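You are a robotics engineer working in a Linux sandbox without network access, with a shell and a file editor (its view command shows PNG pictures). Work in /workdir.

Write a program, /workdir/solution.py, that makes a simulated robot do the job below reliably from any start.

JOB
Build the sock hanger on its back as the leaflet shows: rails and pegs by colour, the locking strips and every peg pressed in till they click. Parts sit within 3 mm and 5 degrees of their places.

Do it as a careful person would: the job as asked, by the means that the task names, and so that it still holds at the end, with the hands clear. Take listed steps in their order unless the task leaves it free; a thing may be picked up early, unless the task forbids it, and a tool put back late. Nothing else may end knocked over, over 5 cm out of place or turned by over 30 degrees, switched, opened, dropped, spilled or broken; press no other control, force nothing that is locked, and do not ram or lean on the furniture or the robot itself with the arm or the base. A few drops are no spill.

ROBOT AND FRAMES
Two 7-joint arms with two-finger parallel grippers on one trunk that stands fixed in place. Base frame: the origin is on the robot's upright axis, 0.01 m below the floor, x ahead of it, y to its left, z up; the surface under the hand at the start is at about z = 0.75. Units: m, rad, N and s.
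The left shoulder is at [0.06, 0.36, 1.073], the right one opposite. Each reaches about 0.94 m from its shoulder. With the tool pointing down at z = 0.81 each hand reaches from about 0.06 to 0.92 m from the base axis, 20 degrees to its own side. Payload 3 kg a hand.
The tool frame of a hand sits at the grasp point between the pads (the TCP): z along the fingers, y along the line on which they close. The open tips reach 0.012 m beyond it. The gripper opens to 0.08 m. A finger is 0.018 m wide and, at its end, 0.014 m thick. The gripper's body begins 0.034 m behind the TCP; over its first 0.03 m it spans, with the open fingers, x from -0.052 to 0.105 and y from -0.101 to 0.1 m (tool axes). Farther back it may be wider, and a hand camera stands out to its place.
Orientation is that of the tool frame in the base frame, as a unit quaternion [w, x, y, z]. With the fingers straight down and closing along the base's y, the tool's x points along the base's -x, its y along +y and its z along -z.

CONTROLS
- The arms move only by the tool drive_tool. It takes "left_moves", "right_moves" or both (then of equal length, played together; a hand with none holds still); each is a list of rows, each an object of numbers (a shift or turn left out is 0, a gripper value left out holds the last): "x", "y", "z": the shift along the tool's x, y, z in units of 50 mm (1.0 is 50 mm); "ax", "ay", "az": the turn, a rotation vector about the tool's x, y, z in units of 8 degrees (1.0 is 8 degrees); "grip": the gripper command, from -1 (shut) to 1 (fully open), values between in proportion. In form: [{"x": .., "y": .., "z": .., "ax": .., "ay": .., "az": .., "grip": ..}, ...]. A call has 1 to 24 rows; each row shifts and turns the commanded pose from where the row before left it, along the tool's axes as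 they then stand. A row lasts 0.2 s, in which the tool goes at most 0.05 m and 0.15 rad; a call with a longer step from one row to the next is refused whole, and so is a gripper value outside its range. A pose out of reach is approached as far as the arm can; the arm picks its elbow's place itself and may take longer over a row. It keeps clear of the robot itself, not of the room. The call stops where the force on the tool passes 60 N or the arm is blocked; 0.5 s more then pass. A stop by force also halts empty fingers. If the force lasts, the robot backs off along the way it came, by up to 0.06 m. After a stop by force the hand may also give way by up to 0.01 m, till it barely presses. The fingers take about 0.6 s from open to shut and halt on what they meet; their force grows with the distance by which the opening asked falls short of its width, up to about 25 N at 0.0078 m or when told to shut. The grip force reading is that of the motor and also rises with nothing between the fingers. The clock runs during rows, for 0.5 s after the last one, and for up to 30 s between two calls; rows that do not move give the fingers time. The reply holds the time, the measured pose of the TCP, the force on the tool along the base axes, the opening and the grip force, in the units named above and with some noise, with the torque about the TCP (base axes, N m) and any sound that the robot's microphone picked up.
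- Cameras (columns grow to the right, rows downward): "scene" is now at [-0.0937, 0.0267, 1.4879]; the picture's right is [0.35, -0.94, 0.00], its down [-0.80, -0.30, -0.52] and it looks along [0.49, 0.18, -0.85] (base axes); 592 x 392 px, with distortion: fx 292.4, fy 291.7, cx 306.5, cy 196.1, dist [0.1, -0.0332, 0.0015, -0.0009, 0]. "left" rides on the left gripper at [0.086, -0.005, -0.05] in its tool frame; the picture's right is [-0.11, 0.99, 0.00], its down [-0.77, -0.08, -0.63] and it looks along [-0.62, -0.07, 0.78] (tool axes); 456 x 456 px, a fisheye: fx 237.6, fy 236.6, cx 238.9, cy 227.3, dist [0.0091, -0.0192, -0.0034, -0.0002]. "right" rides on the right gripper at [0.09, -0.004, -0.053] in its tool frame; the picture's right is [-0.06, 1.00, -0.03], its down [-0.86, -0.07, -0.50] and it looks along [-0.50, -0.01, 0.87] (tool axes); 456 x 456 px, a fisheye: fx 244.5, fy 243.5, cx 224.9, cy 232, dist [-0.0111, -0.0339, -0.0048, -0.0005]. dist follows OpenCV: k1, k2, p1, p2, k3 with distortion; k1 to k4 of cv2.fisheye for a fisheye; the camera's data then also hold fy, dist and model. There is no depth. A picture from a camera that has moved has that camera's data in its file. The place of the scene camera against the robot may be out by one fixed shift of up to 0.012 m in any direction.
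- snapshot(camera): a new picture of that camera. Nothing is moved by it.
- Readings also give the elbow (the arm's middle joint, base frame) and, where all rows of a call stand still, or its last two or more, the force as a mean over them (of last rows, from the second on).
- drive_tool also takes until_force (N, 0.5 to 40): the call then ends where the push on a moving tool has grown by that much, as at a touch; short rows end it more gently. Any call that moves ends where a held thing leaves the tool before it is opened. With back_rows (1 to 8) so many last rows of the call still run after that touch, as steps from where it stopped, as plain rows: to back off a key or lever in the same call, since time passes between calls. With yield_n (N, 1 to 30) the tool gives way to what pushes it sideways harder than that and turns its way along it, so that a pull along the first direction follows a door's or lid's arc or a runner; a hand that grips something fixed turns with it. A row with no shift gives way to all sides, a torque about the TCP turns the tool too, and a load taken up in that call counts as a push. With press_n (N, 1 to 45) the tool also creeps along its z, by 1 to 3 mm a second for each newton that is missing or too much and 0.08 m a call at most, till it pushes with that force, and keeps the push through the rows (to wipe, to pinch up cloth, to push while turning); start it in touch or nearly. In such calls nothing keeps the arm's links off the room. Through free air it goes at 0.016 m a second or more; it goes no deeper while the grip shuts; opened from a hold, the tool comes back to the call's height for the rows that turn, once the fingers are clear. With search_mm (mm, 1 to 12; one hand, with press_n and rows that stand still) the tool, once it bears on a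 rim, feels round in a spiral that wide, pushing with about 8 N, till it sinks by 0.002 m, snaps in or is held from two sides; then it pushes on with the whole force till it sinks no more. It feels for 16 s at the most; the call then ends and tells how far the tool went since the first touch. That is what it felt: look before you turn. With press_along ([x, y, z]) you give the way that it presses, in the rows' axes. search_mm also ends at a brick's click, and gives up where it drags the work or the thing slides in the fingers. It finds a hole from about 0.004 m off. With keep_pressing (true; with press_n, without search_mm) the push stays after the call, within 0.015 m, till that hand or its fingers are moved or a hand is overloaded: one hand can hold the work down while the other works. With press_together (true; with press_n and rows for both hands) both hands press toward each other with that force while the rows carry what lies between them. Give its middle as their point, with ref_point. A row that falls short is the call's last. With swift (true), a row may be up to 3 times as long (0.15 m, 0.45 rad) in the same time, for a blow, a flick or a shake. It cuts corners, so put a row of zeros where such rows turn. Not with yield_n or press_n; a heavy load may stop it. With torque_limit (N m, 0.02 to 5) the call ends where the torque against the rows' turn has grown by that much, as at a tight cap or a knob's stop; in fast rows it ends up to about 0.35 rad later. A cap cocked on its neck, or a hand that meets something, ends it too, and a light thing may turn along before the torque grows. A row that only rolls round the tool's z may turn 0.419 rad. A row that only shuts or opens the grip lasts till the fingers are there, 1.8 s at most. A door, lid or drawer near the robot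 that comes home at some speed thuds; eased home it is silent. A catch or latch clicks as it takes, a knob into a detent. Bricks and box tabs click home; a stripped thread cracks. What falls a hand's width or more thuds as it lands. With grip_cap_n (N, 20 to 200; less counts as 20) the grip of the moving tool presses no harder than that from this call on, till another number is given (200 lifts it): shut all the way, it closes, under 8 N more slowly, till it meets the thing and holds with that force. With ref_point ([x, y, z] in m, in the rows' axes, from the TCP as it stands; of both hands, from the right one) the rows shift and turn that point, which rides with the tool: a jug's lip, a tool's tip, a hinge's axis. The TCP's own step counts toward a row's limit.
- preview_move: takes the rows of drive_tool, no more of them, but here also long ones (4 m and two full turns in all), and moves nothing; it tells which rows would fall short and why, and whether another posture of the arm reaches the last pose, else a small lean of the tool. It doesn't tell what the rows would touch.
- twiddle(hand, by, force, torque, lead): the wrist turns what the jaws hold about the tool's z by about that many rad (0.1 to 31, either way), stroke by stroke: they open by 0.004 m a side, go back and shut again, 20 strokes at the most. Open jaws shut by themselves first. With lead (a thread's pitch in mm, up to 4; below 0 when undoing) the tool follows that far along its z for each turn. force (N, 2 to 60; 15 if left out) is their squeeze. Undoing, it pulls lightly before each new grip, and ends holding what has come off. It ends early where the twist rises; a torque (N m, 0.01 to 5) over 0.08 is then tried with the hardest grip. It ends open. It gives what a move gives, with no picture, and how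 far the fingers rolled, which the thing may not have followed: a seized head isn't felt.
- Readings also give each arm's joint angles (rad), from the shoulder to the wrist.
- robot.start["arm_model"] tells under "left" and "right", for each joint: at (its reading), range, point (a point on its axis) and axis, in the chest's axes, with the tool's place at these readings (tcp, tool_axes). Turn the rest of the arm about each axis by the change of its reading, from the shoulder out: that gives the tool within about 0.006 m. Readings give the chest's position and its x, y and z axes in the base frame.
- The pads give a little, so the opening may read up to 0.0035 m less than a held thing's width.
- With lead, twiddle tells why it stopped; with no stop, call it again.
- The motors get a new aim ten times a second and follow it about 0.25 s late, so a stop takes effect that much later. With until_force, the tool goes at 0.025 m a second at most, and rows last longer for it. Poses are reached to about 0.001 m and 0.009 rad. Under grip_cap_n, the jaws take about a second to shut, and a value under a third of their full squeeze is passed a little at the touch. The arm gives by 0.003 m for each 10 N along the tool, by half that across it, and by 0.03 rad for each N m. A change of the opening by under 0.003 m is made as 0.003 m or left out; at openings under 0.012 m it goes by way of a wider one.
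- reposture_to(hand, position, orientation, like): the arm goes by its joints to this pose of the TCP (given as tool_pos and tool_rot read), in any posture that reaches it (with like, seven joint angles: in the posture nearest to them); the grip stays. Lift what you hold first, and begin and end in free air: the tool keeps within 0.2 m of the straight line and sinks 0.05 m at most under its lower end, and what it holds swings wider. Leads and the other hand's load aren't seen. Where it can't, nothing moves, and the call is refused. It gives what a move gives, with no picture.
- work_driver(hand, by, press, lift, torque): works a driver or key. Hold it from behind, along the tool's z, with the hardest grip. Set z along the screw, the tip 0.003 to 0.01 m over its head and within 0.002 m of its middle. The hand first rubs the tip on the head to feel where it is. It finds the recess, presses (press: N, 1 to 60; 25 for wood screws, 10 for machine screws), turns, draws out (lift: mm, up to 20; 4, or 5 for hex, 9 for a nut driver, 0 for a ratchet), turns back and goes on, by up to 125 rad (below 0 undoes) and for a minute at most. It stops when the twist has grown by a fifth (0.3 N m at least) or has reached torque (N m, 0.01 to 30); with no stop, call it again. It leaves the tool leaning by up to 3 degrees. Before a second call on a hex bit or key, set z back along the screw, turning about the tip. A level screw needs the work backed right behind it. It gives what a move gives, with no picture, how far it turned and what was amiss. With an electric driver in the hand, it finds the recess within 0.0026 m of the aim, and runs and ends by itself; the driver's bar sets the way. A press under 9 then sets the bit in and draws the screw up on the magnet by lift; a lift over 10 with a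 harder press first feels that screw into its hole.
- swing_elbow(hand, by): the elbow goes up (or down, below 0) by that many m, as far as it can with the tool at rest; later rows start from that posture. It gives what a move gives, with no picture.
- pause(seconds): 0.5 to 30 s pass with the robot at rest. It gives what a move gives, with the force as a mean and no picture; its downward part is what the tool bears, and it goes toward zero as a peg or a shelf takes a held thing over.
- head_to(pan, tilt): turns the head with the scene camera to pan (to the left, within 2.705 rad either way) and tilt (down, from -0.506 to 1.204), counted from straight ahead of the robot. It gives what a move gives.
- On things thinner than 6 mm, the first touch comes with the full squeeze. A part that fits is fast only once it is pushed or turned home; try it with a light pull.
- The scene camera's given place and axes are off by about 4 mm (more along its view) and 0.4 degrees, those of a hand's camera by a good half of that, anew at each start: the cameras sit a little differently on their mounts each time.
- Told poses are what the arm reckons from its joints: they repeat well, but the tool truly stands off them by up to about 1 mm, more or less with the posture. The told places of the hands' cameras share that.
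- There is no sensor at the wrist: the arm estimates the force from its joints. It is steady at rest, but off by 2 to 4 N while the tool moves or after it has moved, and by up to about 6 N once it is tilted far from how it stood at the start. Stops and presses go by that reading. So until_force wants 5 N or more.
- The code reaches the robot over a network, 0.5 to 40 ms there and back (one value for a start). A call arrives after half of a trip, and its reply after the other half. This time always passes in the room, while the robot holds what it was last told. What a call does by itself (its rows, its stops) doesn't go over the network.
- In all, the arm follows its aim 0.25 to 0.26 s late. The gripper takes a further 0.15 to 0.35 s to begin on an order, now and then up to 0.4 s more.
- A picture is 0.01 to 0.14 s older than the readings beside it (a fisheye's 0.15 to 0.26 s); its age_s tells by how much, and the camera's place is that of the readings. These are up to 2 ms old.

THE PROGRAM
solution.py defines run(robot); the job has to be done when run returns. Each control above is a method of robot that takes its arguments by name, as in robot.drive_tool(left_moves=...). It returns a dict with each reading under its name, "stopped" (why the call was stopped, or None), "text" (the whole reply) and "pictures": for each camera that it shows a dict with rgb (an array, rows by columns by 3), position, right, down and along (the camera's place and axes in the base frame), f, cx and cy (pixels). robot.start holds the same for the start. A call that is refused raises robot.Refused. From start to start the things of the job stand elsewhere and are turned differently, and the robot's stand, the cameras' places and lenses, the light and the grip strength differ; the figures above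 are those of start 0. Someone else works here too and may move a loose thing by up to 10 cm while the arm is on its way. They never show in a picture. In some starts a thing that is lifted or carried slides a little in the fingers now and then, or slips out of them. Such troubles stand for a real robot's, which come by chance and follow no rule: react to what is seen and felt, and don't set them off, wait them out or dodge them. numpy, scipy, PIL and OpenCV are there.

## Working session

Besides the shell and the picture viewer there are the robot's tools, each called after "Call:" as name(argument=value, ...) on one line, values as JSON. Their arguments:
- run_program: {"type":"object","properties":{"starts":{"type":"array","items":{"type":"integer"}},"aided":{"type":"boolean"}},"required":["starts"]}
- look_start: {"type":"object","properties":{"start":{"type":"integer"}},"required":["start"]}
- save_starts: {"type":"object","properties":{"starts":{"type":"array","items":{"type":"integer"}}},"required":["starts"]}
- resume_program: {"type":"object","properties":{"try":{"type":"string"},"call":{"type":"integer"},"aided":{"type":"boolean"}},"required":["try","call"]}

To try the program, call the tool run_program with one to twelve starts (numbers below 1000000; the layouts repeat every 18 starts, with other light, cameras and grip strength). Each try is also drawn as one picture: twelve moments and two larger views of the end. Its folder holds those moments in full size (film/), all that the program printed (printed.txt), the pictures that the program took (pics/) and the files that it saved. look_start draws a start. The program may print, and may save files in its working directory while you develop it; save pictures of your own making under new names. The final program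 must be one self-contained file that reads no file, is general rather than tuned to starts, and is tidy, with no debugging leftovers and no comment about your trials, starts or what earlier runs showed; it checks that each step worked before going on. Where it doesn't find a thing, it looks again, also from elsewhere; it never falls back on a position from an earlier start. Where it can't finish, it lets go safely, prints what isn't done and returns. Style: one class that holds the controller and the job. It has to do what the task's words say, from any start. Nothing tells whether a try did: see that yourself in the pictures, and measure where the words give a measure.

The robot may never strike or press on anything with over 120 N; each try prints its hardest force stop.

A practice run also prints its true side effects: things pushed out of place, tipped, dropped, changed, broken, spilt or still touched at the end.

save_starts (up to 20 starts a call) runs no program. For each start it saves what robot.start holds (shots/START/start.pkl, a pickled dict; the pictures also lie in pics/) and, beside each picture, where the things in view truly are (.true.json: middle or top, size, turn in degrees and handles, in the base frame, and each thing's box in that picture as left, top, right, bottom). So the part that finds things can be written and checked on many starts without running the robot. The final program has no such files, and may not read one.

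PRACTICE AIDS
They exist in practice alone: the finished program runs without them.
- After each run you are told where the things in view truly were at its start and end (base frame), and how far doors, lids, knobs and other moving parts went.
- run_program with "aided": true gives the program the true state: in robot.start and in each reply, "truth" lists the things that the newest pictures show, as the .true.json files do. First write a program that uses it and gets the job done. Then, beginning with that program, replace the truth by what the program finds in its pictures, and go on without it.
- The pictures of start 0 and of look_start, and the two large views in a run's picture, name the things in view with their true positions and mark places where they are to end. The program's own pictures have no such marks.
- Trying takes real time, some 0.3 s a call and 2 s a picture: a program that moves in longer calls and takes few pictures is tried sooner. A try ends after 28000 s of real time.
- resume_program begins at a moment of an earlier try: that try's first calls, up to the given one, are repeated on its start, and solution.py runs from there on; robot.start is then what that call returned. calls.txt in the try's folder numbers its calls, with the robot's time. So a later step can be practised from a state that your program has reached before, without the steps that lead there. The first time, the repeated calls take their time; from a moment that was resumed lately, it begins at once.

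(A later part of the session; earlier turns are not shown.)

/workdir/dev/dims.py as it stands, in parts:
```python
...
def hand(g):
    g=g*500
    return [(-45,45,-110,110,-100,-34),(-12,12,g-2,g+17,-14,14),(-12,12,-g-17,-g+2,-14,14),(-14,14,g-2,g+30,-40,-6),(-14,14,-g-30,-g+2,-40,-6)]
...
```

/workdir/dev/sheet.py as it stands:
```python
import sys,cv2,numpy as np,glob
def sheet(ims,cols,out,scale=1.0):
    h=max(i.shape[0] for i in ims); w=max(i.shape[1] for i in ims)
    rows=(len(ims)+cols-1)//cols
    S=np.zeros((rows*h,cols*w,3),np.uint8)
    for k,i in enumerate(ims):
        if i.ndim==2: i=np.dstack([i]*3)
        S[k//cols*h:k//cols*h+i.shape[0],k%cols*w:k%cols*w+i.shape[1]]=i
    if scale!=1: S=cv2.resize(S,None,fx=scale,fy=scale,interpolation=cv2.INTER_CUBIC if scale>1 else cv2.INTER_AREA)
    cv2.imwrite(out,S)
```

View /workdir/tmp/a.png

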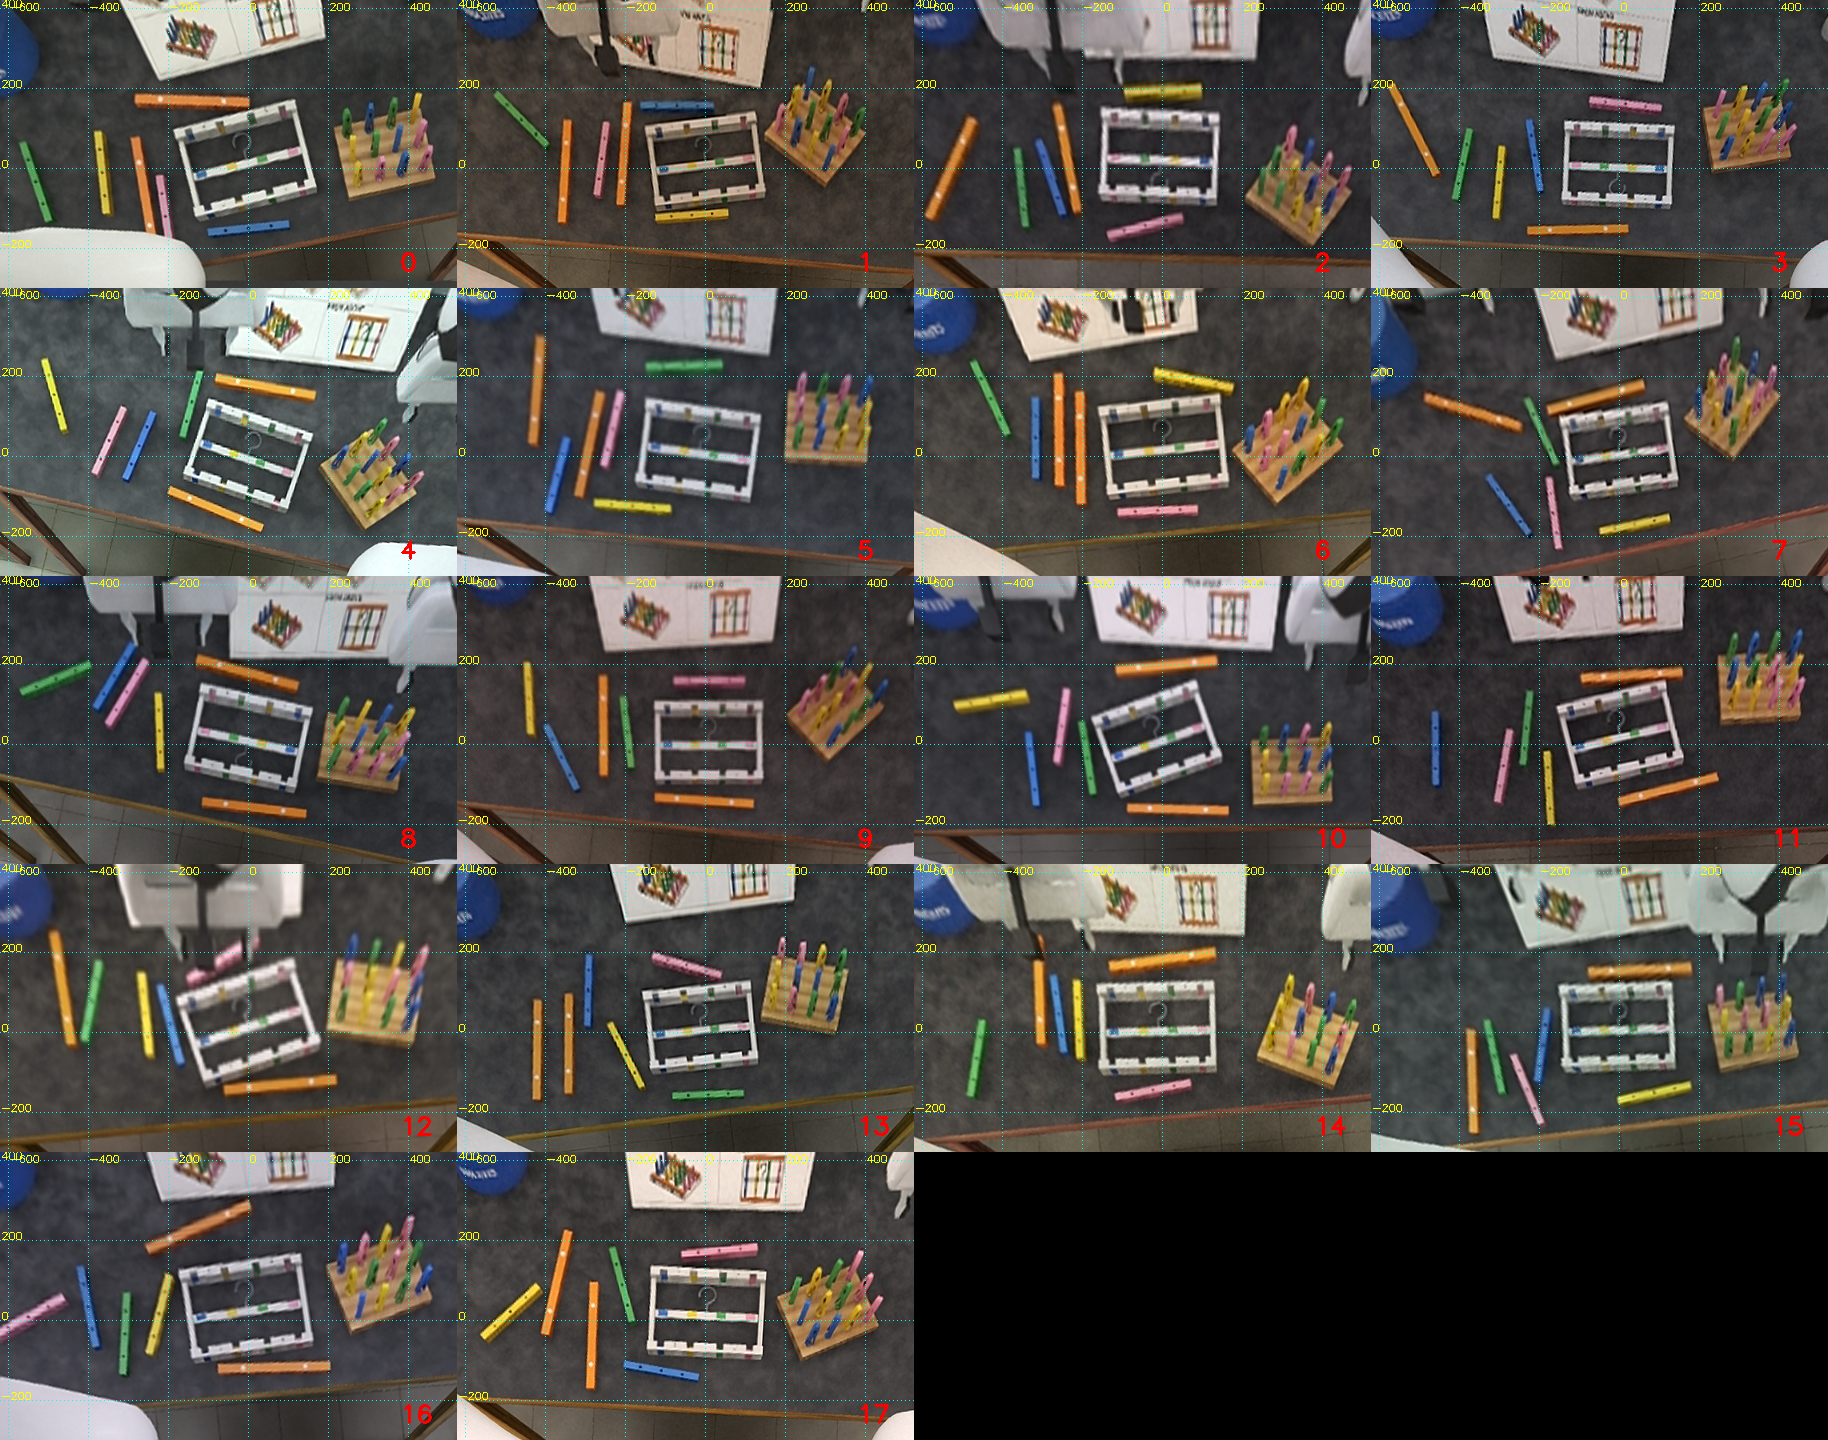

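```bash
cd /workdir; mkdir -p src; cat > src/a_geometry.py <<'E'
"""Builds the sock hanger: rails, then locking strips, then the pegs colour by colour.

Every thing is found by matching its outline in a top-down map of the pictures, and measured by
fitting the edges of its model. A held part and its seat are measured in one and the same picture.

Poses are 4 x 4 matrices in the base frame. A hand's frame sits at the TCP, with z toward the
wrist, y along the closing line and x away from the camera. A part's frame has z up from its
underside and y across the two faces by which it is gripped. Sizes are those of a kit of scale 1.
"""
from itertools import product
from types import SimpleNamespace as Record

import cv2
import numpy as np
from numpy.linalg import inv, norm
from scipy.ndimage import gaussian_filter1d
from scipy.spatial.transform import Rotation

MM = 0.001
DEG = np.pi / 180

COLOURS = ("blue", "yellow", "green", "pink")  # in the order of the leaflet's steps
HUES = {  # middle and half width in degrees, least saturation
    "blue": (215, 28, 0.36), "yellow": (53, 13, 0.36), "green": (122, 42, 0.23),
    "pink": (334, 30, 0.14), "orange": (18, 17, 0.46), "wood": (32, 13, 0.22),
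}

FRAME_HALF = (100 * MM, 140 * MM)
FRAME_TOP = 22 * MM
BEAM_X = 90 * MM
STUD_Y, STUD_HEIGHT = 72 * MM, 7 * MM
SLOT_Y = (108 * MM, 36 * MM, -36 * MM, -108 * MM)
SLOT_FLOOR = 8 * MM
RAIL = (186 * MM, 16 * MM, 13.6 * MM)
STRIP = (260 * MM, 20 * MM, 12 * MM)
HOLE_X = (52 * MM, 0.0, -52 * MM)
BLOCK = (160 * MM, 200 * MM, 16 * MM)
BLOCK_HOLES = tuple(product((-55 * MM, 0.0, 55 * MM), (-75 * MM, -25 * MM, 25 * MM, 75 * MM)))
PEG = (20.7 * MM, 12 * MM, 71 * MM)
STEM = 9 * MM


# ---------------------------------------------------------------- poses

def shift(x=0.0, y=0.0, z=0.0):
    pose = np.eye(4)
    pose[:3, 3] = x, y, z
    return pose


def turn(x=0.0, y=0.0, z=0.0):
    pose = np.eye(4)
    pose[:3, :3] = cv2.Rodrigues(np.array([x, y, z], float))[0]
    return pose


def twist(six):
    return shift(*six[:3]) @ turn(*six[3:6])


def untwist(pose):
    return np.r_[pose[:3, 3], Rotation.from_matrix(pose[:3, :3]).as_rotvec()]


def carry(pose, points):
    return np.asarray(points, float) @ pose[:3, :3].T + pose[:3, 3]


def wrap(angle, period=2 * np.pi):
    return (angle + period / 2) % period - period / 2


def heading(pose):
    return np.arctan2(pose[1, 0] - pose[0, 1], pose[0, 0] + pose[1, 1])


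def tilt(pose):
    return np.arccos(np.clip(pose[2, 2], -1, 1))


def level(x, y, z, yaw):
    return shift(x, y, z) @ turn(z=yaw)


def raised(pose, by):
    return shift(z=by) @ pose


def at_height(pose, z):
    return raised(pose, z - pose[2, 3])


def apart(first, second):
    """The distance and the angle between two poses."""
    six = untwist(inv(first) @ second)
    return norm(six[:3]), norm(six[3:])


def unit(vectors):
    return vectors / (norm(vectors, axis=-1, keepdims=True) + 1e-12)


def spread(x, y, z, about_x, about_y, about_z):
    """How far a pose may be off along and about its own axes, given in mm and degrees."""
    return np.array([x * MM, y * MM, z * MM, about_x * DEG, about_y * DEG, about_z * DEG])


HALF_TURN = turn(z=np.pi)
TOOL_TO_HAND = turn(y=np.pi)


# ---------------------------------------------------------------- shapes
# A shape has boxes (lowest and highest corner), which hide what is behind them, and edge samples.
# A sample has seven rows: point, tangent, normal and extent of either face, and (cue, weight, 0).

BY_COLOUR, BY_SHADE = 0, 1


def edge(start, end, face, other=None, cue=BY_COLOUR, weight=1.0, step=3 * MM):
    start, end = np.array(start, float), np.array(end, float)
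    length = norm(end - start)
    along = (end - start) / length
    other = other or (-np.array(face[0]), face[1])
    margin = min(2 * MM, length / 4)
    count = int(np.clip(length / step, 5, 40))
    return [[start + along * s, along, *face, *other, (cue, weight, 0)]
            for s in np.linspace(margin, length - margin, count)]


def ring(x, y, z, radius, cue, outward=2.5 * MM):
    samples = []
    for angle in np.arange(0, 360, 15) * DEG:
        out = np.array([np.cos(angle), np.sin(angle), 0])
        samples.append([(x, y, z) + out * radius, (-out[1], out[0], 0), (0, 0, 1), out * outward,
                        (0, 0, -1), out * outward, (cue, 1, 0)])
    return samples


def prism(outline, low, high, breadth, cue=BY_COLOUR, rims=(0, 1), skip=(), step=3 * MM):
    """The edges of an upright prism with a counter-clockwise outline."""
    corners = np.c_[np.array(outline, float), np.zeros(len(outline))]
    sides = np.roll(corners, -1, 0) - corners
    normals = unit(np.cross(sides, (0, 0, 1)))
    samples = []
    for i, (corner, side, normal) in enumerate(zip(corners, sides, normals)):
        for rim in () if i in skip else rims:
            up = np.array([0, 0, 2 * rim - 1.0])
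            start = corner + (0, 0, (low, high)[rim])
            samples += edge(start, start + side, (up, -normal * breadth),
                            (normal, -up * (high - low)), cue, step=step)
        if len(rims) == 2:
            samples += edge(corner + (0, 0, low), corner + (0, 0, high), (normal, side),
                            (normals[i - 1], -sides[i - 1]), cue, step=step)
    return samples


def rectangle(half_x, half_y, x=0.0, y=0.0):
    return [(x + i * half_x, y + j * half_y) for i, j in ((1, -1), (1, 1), (-1, 1), (-1, -1))]


def box(half_x, half_y, low, high, x=0.0, y=0.0):
    return (x - half_x, y - half_y, low), (x + half_x, y + half_y, high)


def shape_of(samples, boxes, size):
    return Record(edges=np.array(samples, float), boxes=np.array(boxes, float), size=np.array(size))


def slab_shape(size, rings):
    half = size[0] / 2, size[1] / 2
    samples = prism(rectangle(*half), 0, size[2], min(size[1], 20 * MM))
    for x, y, radius, cue in rings:
        samples += ring(x, y, size[2], radius, cue)
    return shape_of(samples, [box(*half, 0, size[2])], size)


def frame_shape():
    (outer, end), inner, back, half = FRAME_HALF, 80 * MM, 93.6 * MM, 8.6 * MM
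    beam = [(inner, -end), (outer, -end), (outer, end), (inner, end)]
    for y in SLOT_Y:
        beam += [(inner, y + half), (back, y + half), (back, y - half), (inner, y - half)]
    samples = prism(rectangle(9 * MM, 128 * MM), 0, 6 * MM, 18 * MM, rims=(1,), skip=(1, 3))
    boxes = [box(9 * MM, 128 * MM, 0, 6 * MM)]
    for side in (1, -1):
        samples += prism(side * np.array(beam), 0, FRAME_TOP, 10 * MM, rims=(1,))
        samples += prism(rectangle(inner, 6 * MM, y=side * 134 * MM), 0, 12 * MM, 12 * MM,
                         rims=(1,), skip=(0, 2))
        for y in SLOT_Y:
            border = y + side * 12 * MM
            samples += edge((-7 * MM, border, 6 * MM), (7 * MM, border, 6 * MM),
                            ((0, 0, 1), (0, side * 6 * MM, 0)))
        boxes += [box(10 * MM, end, 0, FRAME_TOP, x=side * BEAM_X),
                  box(inner, 6 * MM, 0, 12 * MM, y=side * 134 * MM)]
        boxes += [box(3 * MM, 3 * MM, FRAME_TOP, FRAME_TOP + STUD_HEIGHT, side * BEAM_X, y)
                  for y in (STUD_Y, -STUD_Y)]
    return shape_of(samples, boxes, (2 * outer, 2 * end, FRAME_TOP))


def peg_shape(flank=((10.35, 14.5), (8.7, 36), (8.5, 54), (7.2, 63), (4.3, 71))):
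    flank = np.array(flank) * MM
    outline = np.r_[flank, flank[::-1] * (-1, 1)]
    samples = np.array(prism(outline, -PEG[1] / 2, PEG[1] / 2, 5 * MM, skip=(len(outline) - 1,),
                             step=1.5 * MM), float)
    samples[:, :6] = samples[:, :6] @ turn(x=np.pi / 2)[:3, :3].T
    boxes = [box(9.5 * MM, PEG[1] / 2, STEM, 40 * MM), box(8.5 * MM, PEG[1] / 2, 40 * MM, 62 * MM),
             box(6 * MM, PEG[1] / 2, 62 * MM, PEG[2])]
    return shape_of(samples, boxes, PEG)


def hand_boxes(gap):
    boxes = [box(24 * MM, 102 * MM, 34 * MM, 50 * MM), box(32 * MM, 104 * MM, 50 * MM, 130 * MM),
             box(79 * MM, 22 * MM, 34 * MM, 70 * MM, x=-26 * MM)]
    for side in (1, -1):
        for thick, low, high in ((14, -12, 8), (20, 8, 15), (27, 15, 34)):
            boxes.append(box(10 * MM, thick * MM / 2, low * MM, high * MM,
                             y=side * (gap + thick * MM) / 2))
    return np.array(boxes)


SHAPES = {
    "frame": frame_shape(),
    "rail": slab_shape(RAIL, [(x, 0, 3.2 * MM, BY_SHADE) for x in HOLE_X]),
    "strip": slab_shape(STRIP, [(x, 0, 5 * MM, BY_COLOUR) for x in (STUD_Y, -STUD_Y)]),
    "block": slab_shape(BLOCK, []),
    "peg": peg_shape(),
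}


def thing_of(kind, colour, pose=None):
    return Record(kind=kind, colour=colour, shape=SHAPES[kind], pose=pose)


def hidden(eye, points, pose, boxes, slack=2 * MM):
    """Which points lie behind one of the boxes, seen from the eye. A box round the eye hides nothing."""
    back = inv(pose)
    eye = carry(back, eye)
    rays = carry(back, points) - eye + 1e-9
    end = 1 - slack / norm(rays, axis=1)
    out = np.zeros(len(rays), bool)
    for low, high in boxes:
        first, second = (low - eye) / rays, (high - eye) / rays
        enter, leave = np.minimum(first, second).max(1), np.maximum(first, second).min(1)
        out |= (enter < leave) & (enter > 0) & (enter < end)
    return out


def box_distance(points, pose, boxes):
    """The least distance from the points to each box, below zero where a point is inside."""
    local = carry(inv(pose), points)[:, None]
    beyond = np.maximum(boxes[:, 0] - local, local - boxes[:, 1])
    distance = norm(np.maximum(beyond, 0), axis=2) + np.minimum(beyond.max(2), 0)
    return distance.min(0, initial=1.0)


def box_corners(boxes):
    return np.array([corner for limits in boxes for corner in product(*limits.T)])


def box_tops(boxes, step=6 * MM):
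    """Points spread over the top faces of the boxes."""
    points = []
    for low, high in boxes:
        xs, ys = (np.linspace(low[i], high[i], 2 + int((high[i] - low[i]) / step)) for i in (0, 1))
        points += product(xs, ys, [high[2]])
    return np.array(points)
E
cat > src/b_vision.py <<'E'


# ---------------------------------------------------------------- pictures

def camera_pose(picture):
    """The camera's pose as the robot tells it."""
    left, _, right = np.linalg.svd(np.array([picture[k] for k in ("right", "down", "along")], float).T)
    pose = shift(*picture["position"])
    pose[:3, :3] = left @ right
    return pose


def balanced(rgb):
    """The picture with its colour cast removed, going by the dark grey table top."""
    rgb = rgb.astype(np.float32)
    coarse = cv2.blur(rgb, (7, 7))[::4, ::4].reshape(-1, 3)
    top = coarse.max(1)
    grey = coarse[(top > 25) & (top < 125) & (top - coarse.min(1) < 0.3 * top)]
    if len(grey) < 200:
        return rgb
    return rgb / np.median(grey / grey.mean(1, keepdims=True), axis=0)


def view_of(picture, pose, hand=None, gap=0.0):
    rgb = balanced(np.asarray(picture["rgb"]))
    return Record(
        rgb=rgb, hsv=cv2.cvtColor(cv2.GaussianBlur(rgb, (0, 0), 0.7) / 255, cv2.COLOR_RGB2HSV),
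        focal=np.array([picture["f"], picture.get("fy", picture["f"])], float),
        centre=np.array([picture["cx"], picture["cy"]], float),
        dist=np.r_[picture.get("dist", ()), np.zeros(5)], fisheye=picture.get("model") == "fisheye",
        pose=pose, hand=hand, gap=gap, masks={})


def lens(view, local):
    """The pixels of points given in the camera's frame."""
    k = view.dist
    if view.fisheye:
        radius = norm(local[:, :2], axis=1) + 1e-12
        angle = np.minimum(np.arctan2(radius, local[:, 2]), 1.35)
        bent = angle * np.polyval([k[3], k[2], k[1], k[0], 1], angle ** 2)
        return local[:, :2] * (bent / radius)[:, None] * view.focal + view.centre
    x, y = np.clip(local[:, :2] / np.maximum(local[:, 2:], 1e-6), -1.6, 1.6).T
    square = x * x + y * y
    gain = np.polyval([k[4], k[1], k[0], 1], square)
    return np.c_[x * gain + 2 * k[2] * x * y + k[3] * (square + 2 * x * x),
                 y * gain + 2 * k[3] * x * y + k[2] * (square + 2 * y * y)] * view.focal + view.centre


def project(view, points):
    return lens(view, carry(inv(view.pose), points))


def in_sight(view, points, solids=()):
    """Which points are inside the picture and behind neither the hand nor one of the solids."""
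    local = carry(inv(view.pose), points)
    pixels = lens(view, local)
    seen = ((pixels > 4) & (pixels < np.array(view.rgb.shape[1::-1]) - 5)).all(1)
    seen &= unit(local)[:, 2] > np.cos(58 * DEG)
    if view.hand is not None:
        solids = [(view.hand, hand_boxes(view.gap)), *solids]
    for pose, boxes in solids:
        seen[seen] = ~hidden(view.pose[:3, 3], points[seen], pose, boxes)
    return seen


def sample(image, pixels, smooth=cv2.INTER_LINEAR):
    pixels = np.asarray(pixels, np.float32)
    if pixels.ndim == 2:
        return sample(image, pixels[None], smooth)[0]
    return cv2.remap(image, pixels[..., 0], pixels[..., 1], smooth, borderMode=cv2.BORDER_REPLICATE)


def ramp(values, middle, width):
    return np.clip((values - middle) / width + 0.5, 0, 1)


def mask(view, colour):
    """How well each pixel has this colour, from 0 to 1."""
    if colour not in view.masks:
        hue, saturation, value = cv2.split(view.hsv)
        if colour == "white":
            result = ramp(value * (1 - saturation), 0.52, 0.4) * ramp(-saturation, -0.3, 0.2)
        elif colour == "table":
            result = ramp(-value, -0.47, 0.1) * ramp(-saturation * value, -0.07, 0.04)
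        else:
            middle, half, least = HUES[colour]
            result = (ramp(-abs(wrap(hue - middle, 360)), -half, 8) * ramp(saturation, least, 0.14)
                      * ramp(saturation * value, 0.06, 0.05))
        view.masks[colour] = result.astype(np.float32)
    return view.masks[colour]


# ---------------------------------------------------------------- finding things

CELL = 3 * MM
MAP_X, MAP_Y = np.arange(0.15, 1.1, CELL), np.arange(-0.8, 1.0, CELL)


def top_map(views, colours, z, solids=()):
    """A map of the plane at height z: 1 where it has one of the colours, -1 where not, 0 if unseen."""
    grid = np.stack([*np.meshgrid(MAP_X, MAP_Y, indexing="ij"), np.full((len(MAP_X), len(MAP_Y)), z)], -1)
    points = grid.reshape(-1, 3)
    total, weights = 0.0, 1e-6
    for view in views:
        image = np.minimum(sum(mask(view, colour) for colour in colours), 1)
        weight = in_sight(view, points, solids) / norm(points - view.pose[:3, 3], axis=1) ** 4
        weight = weight.reshape(grid.shape[:2])
        total += weight * (2 * sample(image, project(view, points).reshape(*weight.shape, 2)) - 1)
        weights += weight
    return (total / weights).astype(np.float32)


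def footprint(boxes, yaw, grow=0.0):
    """The turned boxes from above, as a square piece of map round their origin."""
    half = int((norm(box_corners(boxes)[:, :2], axis=1).max() + 0.05) / CELL)
    image = np.zeros((2 * half + 1, 2 * half + 1), np.uint8)
    for low, high in boxes:
        outline = np.array(rectangle(*((high - low)[:2] / 2 + grow - CELL / 2), *(high + low)[:2] / 2))
        cells = outline @ turn(z=yaw)[:2, :2].T / CELL + half
        cv2.fillConvexPoly(image, np.int32(np.round(cells[:, ::-1] * 16)), 1, shift=4)
    return image.astype(np.float32)


def matches(chart, boxes, count):
    """The best places (score, x, y, yaw) where the map shows the boxes' footprint and nothing round it."""
    best, best_yaw = np.full(chart.shape, -1.0), np.zeros(chart.shape)
    for yaw in np.arange(-90, 90, 2.5) * DEG:
        inside = footprint(boxes, yaw)
        around = footprint(boxes, yaw, 18 * MM) - footprint(boxes, yaw, 6 * MM)
        score = cv2.filter2D(chart, -1, (inside / inside.sum() - around / around.sum()) / 2,
                             borderType=cv2.BORDER_CONSTANT)
        best_yaw[score > best] = yaw
        best = np.maximum(best, score)
    found = []
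    for _ in range(count):
        i, j = np.unravel_index(best.argmax(), best.shape)
        found.append((best[i, j], MAP_X[i], MAP_Y[j], best_yaw[i, j]))
        best[np.hypot(*np.meshgrid(MAP_X - MAP_X[i], MAP_Y - MAP_Y[j], indexing="ij")) < 25 * MM] = -1
    return found


# ---------------------------------------------------------------- measuring things

def usable_edges(view, edges, pose, scale, solids):
    """The samples that show as a clean step: points, pixels, inward normals and (cue, weight)."""
    points = edges[:, 0] * scale
    to_camera = inv(view.pose) @ pose
    pixels = lens(view, carry(to_camera, points))
    along = lens(view, carry(to_camera, points + edges[:, 1] * MM)) - pixels
    normals = unit(np.c_[-along[:, 1], along[:, 0]])
    to_eye = inv(to_camera)[:3, 3] - points
    front = np.array([(edges[:, i] * to_eye).sum(1) > 0 for i in (2, 4)])
    width = np.array([((lens(view, carry(to_camera, points + edges[:, i] * scale)) - pixels) * normals).sum(1)
                      for i in (3, 5)])
    front &= abs(width) > 0.3
    inward = np.where(front[0], width[0], width[1])
    keep = (front[0] != front[1]) & (abs(inward) > 2)
    keep[keep] = in_sight(view, carry(pose, points[keep]), solids)
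    return points[keep], pixels[keep], (normals * np.sign(inward)[:, None])[keep], edges[keep, 6, :2]


def find_steps(view, colour, pixels, normals, cues, radius):
    """How far along each normal the picture steps into the colour, and whether it does at all."""
    pitch, span = 0.25, 7
    offsets = np.arange(-radius - 2 * span * pitch, radius + 2 * span * pitch + 1e-6, pitch)
    line = pixels[:, None] + offsets[None, :, None] * normals[:, None]
    aside = np.c_[-normals[:, 1], normals[:, 0]][:, None]
    rgb = sum(sample(view.rgb, line + k * aside, cv2.INTER_CUBIC) for k in (-1, 0, 1)) / 3
    shade = rgb.max(2)
    member = np.where(cues[:, None] == BY_SHADE, shade / (shade.max(1, keepdims=True) + 1),
                      sum(sample(mask(view, colour), line + k * aside) for k in (-1, 1)) / 2)
    slope = gaussian_filter1d(rgb, 2.5, axis=1, order=1, mode="nearest") / pitch
    rise = np.roll(member, -span, 1) - np.roll(member, 2 * span - 3, 1)
    score = norm(slope, axis=2) * np.clip(rise, 0, 0.6) * (1 - 0.4 * (offsets / radius) ** 2)
    rows, at = np.arange(len(pixels)), np.where(abs(offsets) <= radius, score, -1).argmax(1)
    steep = (slope * unit(rgb[rows, at + span] - rgb[rows, at - span])[:, None]).sum(2)
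    peak = np.where(abs(np.arange(len(offsets)) - at[:, None]) <= 5, steep, -1e9).argmax(1)
    before, top, after = (steep[rows, peak + k] for k in (-1, 0, 1))
    found = (top >= before) & (top >= after) & (top > 4) & (rise[rows, at] > 0.2)
    fine = np.clip(0.5 * (before - after) / (before - 2 * top + after - 1e-6), -1, 1)
    return offsets[peak] + pitch * fine, found


def fit(thing, guess, views, scale, loose, solids=(), radii=(7, 4, 2.5, 2), camera_loose=None):
    """Fits the thing's edges to the views, from a guess that may be off by about `loose`.

    With camera_loose (six figures for the camera's mount, one for the scale) these are fitted too.
    `support` is the share of the edges that agree, for the motion that they confirm least.
    """
    sigma = np.r_[loose, 0.25, () if camera_loose is None else camera_loose]
    state = np.zeros(14)

    def pixels_at(values, view, points):
        to_camera = inv(view.pose @ twist(values[7:13])) @ guess @ twist(values)
        return lens(view, carry(to_camera, points * (1 + values[13] / scale)))

    def misses(values, seen):
        return np.concatenate([((pixels_at(values, view, points) - target) * normals).sum(1) - values[6]
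                               for view, points, target, normals in seen])

    for radius in radii:
        pose, size = guess @ twist(state), scale + state[13]
        own = [(pose, thing.shape.boxes * size)] if thing.kind == "frame" else []
        seen, found, weight = [], [], []
        for view in views:
            moved = Record(**{**vars(view), "pose": view.pose @ twist(state[7:13])})
            points, pixels, normals, kind = usable_edges(moved, thing.shape.edges, pose, size, [*solids, *own])
            if len(points):
                offset, hit = find_steps(view, thing.colour, pixels, normals, kind[:, 0], radius)
                seen.append((view, points * scale / size, pixels + offset[:, None] * normals, normals))
                found.append(hit)
                weight.append(kind[:, 1])
        if sum(hit.sum() for hit in found) < 12:
            return Record(pose=guess, support=0.0, share=0.0, count=sum(map(len, found)),
                          mount=np.eye(4), scale=scale)
        found, weight = np.concatenate(found), np.concatenate(weight)
        miss = misses(state, seen)
        slopes = np.array([(misses(state + 1e-3 * s * np.eye(14)[i], seen) - miss) * 1e3
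                           for i, s in enumerate(sigma)]).T
        before = state[:len(sigma)] / sigma
        step = np.zeros(len(sigma))
        for tolerance in np.geomspace(radius / 2, max(0.35, radius / 8), 6):
            trust = found * weight / (1 + ((miss + slopes @ step) / tolerance) ** 2) ** 1.5 / 0.6 ** 2
            step = -np.linalg.solve((slopes.T * trust) @ slopes + np.eye(len(sigma)),
                                    slopes.T @ (trust * miss) + before)
        state[:len(sigma)] += step * sigma
    agrees = found & (abs(miss + slopes @ step) < 0.8)
    planar = unit(slopes[:, [0, 1, 5]] / sigma[[0, 1, 5]] * (1, 1, 4 / thing.shape.size[:2].max()))
    whole, part = planar.T @ planar, planar[agrees].T @ planar[agrees]
    support = np.linalg.eigvals(np.linalg.solve(whole + 0.05 * np.eye(3), part)).real.min()
    return Record(pose=guess @ twist(state), support=support, share=agrees.mean(), count=len(agrees),
                  mount=twist(state[7:13]), scale=scale + state[13])
E
cat > dev/vt.py <<'E'
import sys,pickle,json,glob,time
sys.path.insert(0,'/workdir/dev'); sys.path.insert(0,'/workdir/tmp')
from sheet import sheet
for f in sorted(glob.glob('/workdir/src/*.py')): exec(compile(open(f).read(),f,'exec'))
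np.set_printoptions(precision=2,suppress=True,linewidth=200)
def six(p): return untwist(p)/spread(1,1,1,1,1,1)
def hand_of(r,h):
    q=r[h+'_tool_rot'];P=shift(*r[h+'_tool_pos']);P[:3,:3]=Rotation.from_quat(q[1:]+q[:1]).as_matrix();return P@TOOL_TO_HAND
def overlay(view,things,scale,k=2,solids=(),flip=True):
    im=cv2.resize(np.clip(view.rgb[...,::-1],0,255).astype(np.uint8),None,fx=k,fy=k,interpolation=cv2.INTER_CUBIC)
    for t,pose in things:
        own=[(pose,t.shape.boxes*scale)] if t.kind=='frame' else []
        P,u,n,kind=usable_edges(view,t.shape.edges,pose,scale,[*own,*solids])
        if not len(P): continue
        off,hit=find_steps(view,t.colour,u,n,kind[:,0],2)
        for a,b,o,h in zip(u,n,off,hit):
            p=(a+.5)*k-.5
            col=(0,255,0) if h and abs(o)<.8 else (0,0,255)
            cv2.circle(im,tuple(np.int32(p+.5)),1,col,-1)
            if h: cv2.line(im,tuple(np.int32(p+.5)),tuple(np.int32(p+.5+b*o*k*5)),(255,0,255),1)
    return np.ascontiguousarray(im[::-1,::-1]) if flip else im
E
cat > tmp/t1.py <<'E'
exec(open('/workdir/dev/vt.py').read())
L=pickle.load(open('runs/003_start0/log.pkl','rb'))
V=[view_of(l[2]['pictures'][l[1]],camera_pose(l[2]['pictures'][l[1]]),hand_of(l[3],l[1]),l[3][l[1]+'_finger_gap']) for l in L[:-1]]
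t=time.time();ch=top_map(V[:1],['white'],0.74+.02);print(time.time()-t);m=matches(ch,SHAPES['frame'].boxes,3);print(m,time.time()-t)
fr=thing_of('frame','white');g=level(m[0][1],m[0][2],0.74,m[0][3])
r=fit(fr,g,V[:1],1.0,spread(8,8,20,.3,.3,3),radii=(12,8,5,3,2));print(six(r.pose),r.support,r.share,r.count,time.time()-t)
r=fit(fr,g,V[:3],1.0,spread(8,8,20,.1,.1,3),radii=(12,8,5,3,2),camera_loose=np.r_[spread(1,1,1,.1,.1,.1),.06]);print(six(r.pose),r.support,r.share,r.count,r.scale,six(r.mount),time.time()-t)
r=fit(fr,r.pose,V[:8],r.scale,spread(8,8,20,.1,.1,3),radii=(5,3,2,2),camera_loose=np.r_[spread(2,2,3,.25,.25,.25),.06]);print(six(r.pose),r.support,r.share,r.count,r.scale,six(r.mount),time.time()-t)
s=r.scale;F=r.pose;z=F[2,3]
for v in V[:16]: v.pose=v.pose@r.mount
for i in list(range(8))+[13,14]:
    q=fit(fr,F,[V[i]],s,spread(3,3,1,.2,.2,1));print(i,six(inv(F)@q.pose),round(q.support,2),round(q.share,2),q.count)
rail=thing_of('rail','yellow');m=matches(top_map(V[8:9],['yellow'],z+.014),rail.shape.boxes*s,2);print(m)
g=level(m[0][1],m[0][2],z,m[0][3])
for i in (8,9,10,11):
    q=fit(rail,g,[V[i]],s,spread(5,5,1,.3,.3,2));g=q.pose;print(i,six(q.pose),round(q.support,2),round(q.share,2),q.count)
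ih=inv(V[11].hand)@g
for i in (11,12,13,14):
    q=fit(rail,V[i].hand@ih,[V[i]],s,spread(5,1,3,.5,3,.5));print(i,six(inv(V[i].hand)@q.pose),six(inv(V[i].pose)@q.pose),round(q.support,2),round(q.share,2),q.count)
ims=[overlay(V[14],[(fr,F),(rail,q.pose)],s,solids=[(q.pose,rail.shape.boxes*s)])]
blk=thing_of('block','wood');m=matches(top_map([V[16],V[21]],['wood'],z+.017),blk.shape.boxes*s,2);print(m)
q=fit(blk,level(m[0][1],m[0][2],z,m[0][3]),[V[16],V[21],V[22]],s,spread(8,8,1,.2,.2,3));print(six(q.pose),q.support,q.share)
peg=thing_of('peg','yellow')
for i in (16,17,18,19):
    p=fit(peg,level(.445,.014,z+.0075,0),[V[i]],s,spread(3,3,1,1,1,10));print(i,six(p.pose),round(p.support,2),round(p.share,2),p.count)
ims.append(overlay(V[19],[(blk,q.pose),(peg,p.pose)],s))
sheet(ims,2,'tmp/a.png')
E
python3 tmp/t1.py
```

```text
0.11098814010620117
[(np.float64(0.31097981333732605), np.float64(0.3480000000000002), np.float64(0.2620000000000009), np.float64(0.2617993877991494)), (np.float64(0.30809617042541504), np.float64(0.3540000000000002), np.float64(0.23500000000000099), np.float64(0.2617993877991494)), (np.float64(0.30179867148399353), np.float64(0.4350000000000003), np.float64(0.28300000000000103), np.float64(0.2617993877991494))] 0.5899982452392578
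[349.65 248.31 764.66   0.24   0.27  13.76] 0.14707841629813373 0.3618421052631579 304 0.632016658782959
[353.71 247.52 760.56  -0.09   0.02  13.65] 0.08342099684676664 0.19386503067484662 815 0.9686376955047458 [-7.09  0.03 -0.65 -0.05 -0.25  0.05] 0.7507026195526123
[345.81 246.58 759.77   0.1    0.03  14.13] 0.0847698406174723 0.157001414427157 2121 1.0475022790537805 [  0.79  -3.91 -16.54  -0.62   0.52  -0.2 ] 0.9450850486755371
0 [-2.2   4.19  6.32  0.16 -0.18  0.  ] 0.16 0.37 304
1 [ 0.51 -0.23  0.89  0.06 -0.1   0.09] 0.15 0.28 224
2 [-6.88  0.2   1.68  0.18 -0.07  0.1 ] 0.05 0.31 263
3 [ 0.64  0.36  0.95  0.14 -0.05 -0.06] 0.12 0.21 279
4 [ 1.79  6.81 -1.52 -0.03  0.14 -0.53] 0.1 0.2 250
5 [-1.8   7.81  6.02  0.22 -0.05 -0.15] 0.16 0.38 249
6 [-4.74  0.6   1.07 -0.05 -0.03 -0.39] 0.09 0.17 293
7 [-0.29  1.55  0.78 -0.1  -0.07 -0.04] 0.08 0.14 246
13 [-3.96  2.09  3.39  0.56 -0.14  0.21] 0.24 0.3 166
14 [-2.3   3.16 -1.59 -0.2   0.09 -2.83] 0.04 0.1 152
[(np.float64(0.9926943778991699), np.float64(0.40800000000000025), np.float64(0.6220000000000012), np.float64(0.08726646259971647)), (np.float64(0.8370071649551392), np.float64(0.4350000000000003), np.float64(0.6250000000000011), np.float64(0.08726646259971647))]
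8 [403.31 622.53 763.79   0.03  -0.34   5.68] 0.9 0.98 162
9 [401.86 622.07 763.74   0.05  -0.35   5.7 ] 0.81 0.94 159
10 [401.44 622.05 763.02   0.09  -0.3    5.67] 0.85 0.95 112
11 [401.5  621.62 762.97   0.09  -0.22   5.59] 0.78 0.9 105
11 [-14.89   3.21  -1.68  -0.03  -0.3    0.66] [  13.32   25.67  100.67 -109.72  -97.84  -34.78] 0.82 0.91 105
12 [-14.78   3.11  -1.52  -0.02  -0.23   0.55] [  13.31   25.61  100.78 -109.67  -97.84  -34.88] 0.88 0.94 102
13 [-13.81   3.3   -2.01  -0.02  -0.69   0.58] [  13.48   25.96  101.61 -109.93  -98.1   -34.53] 0.82 0.87 105
14 [-14.68   3.42  -1.69  -0.06  -0.24   0.55] [  13.33   25.63  100.76 -109.68  -97.85  -34.94] 0.87 0.91 103
[(np.float64(0.666245698928833), np.float64(0.4530000000000003), np.float64(-0.06199999999999939), np.float64(0.2181661564992912)), (np.float64(0.5025205612182617), np.float64(0.4470000000000003), np.float64(-0.034999999999999365), np.float64(0.2181661564992912))]
[453.62 -62.53 757.42  -0.05  -0.14  12.62] 0.7279966129907965 0.7612244897959184
16 [436.48  13.53 766.57  -0.18  -0.96  -0.53] 0.93 0.97 100
17 [435.42  13.51 766.97  -0.21   0.64  -3.75] 0.52 0.88 100
18 [437.15  13.72 764.35   0.1   -0.91  -0.91] 0.6 0.93 100
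19 [437.05  13.56 764.3    0.37  -0.7   -1.36] 0.92 0.97 99
```

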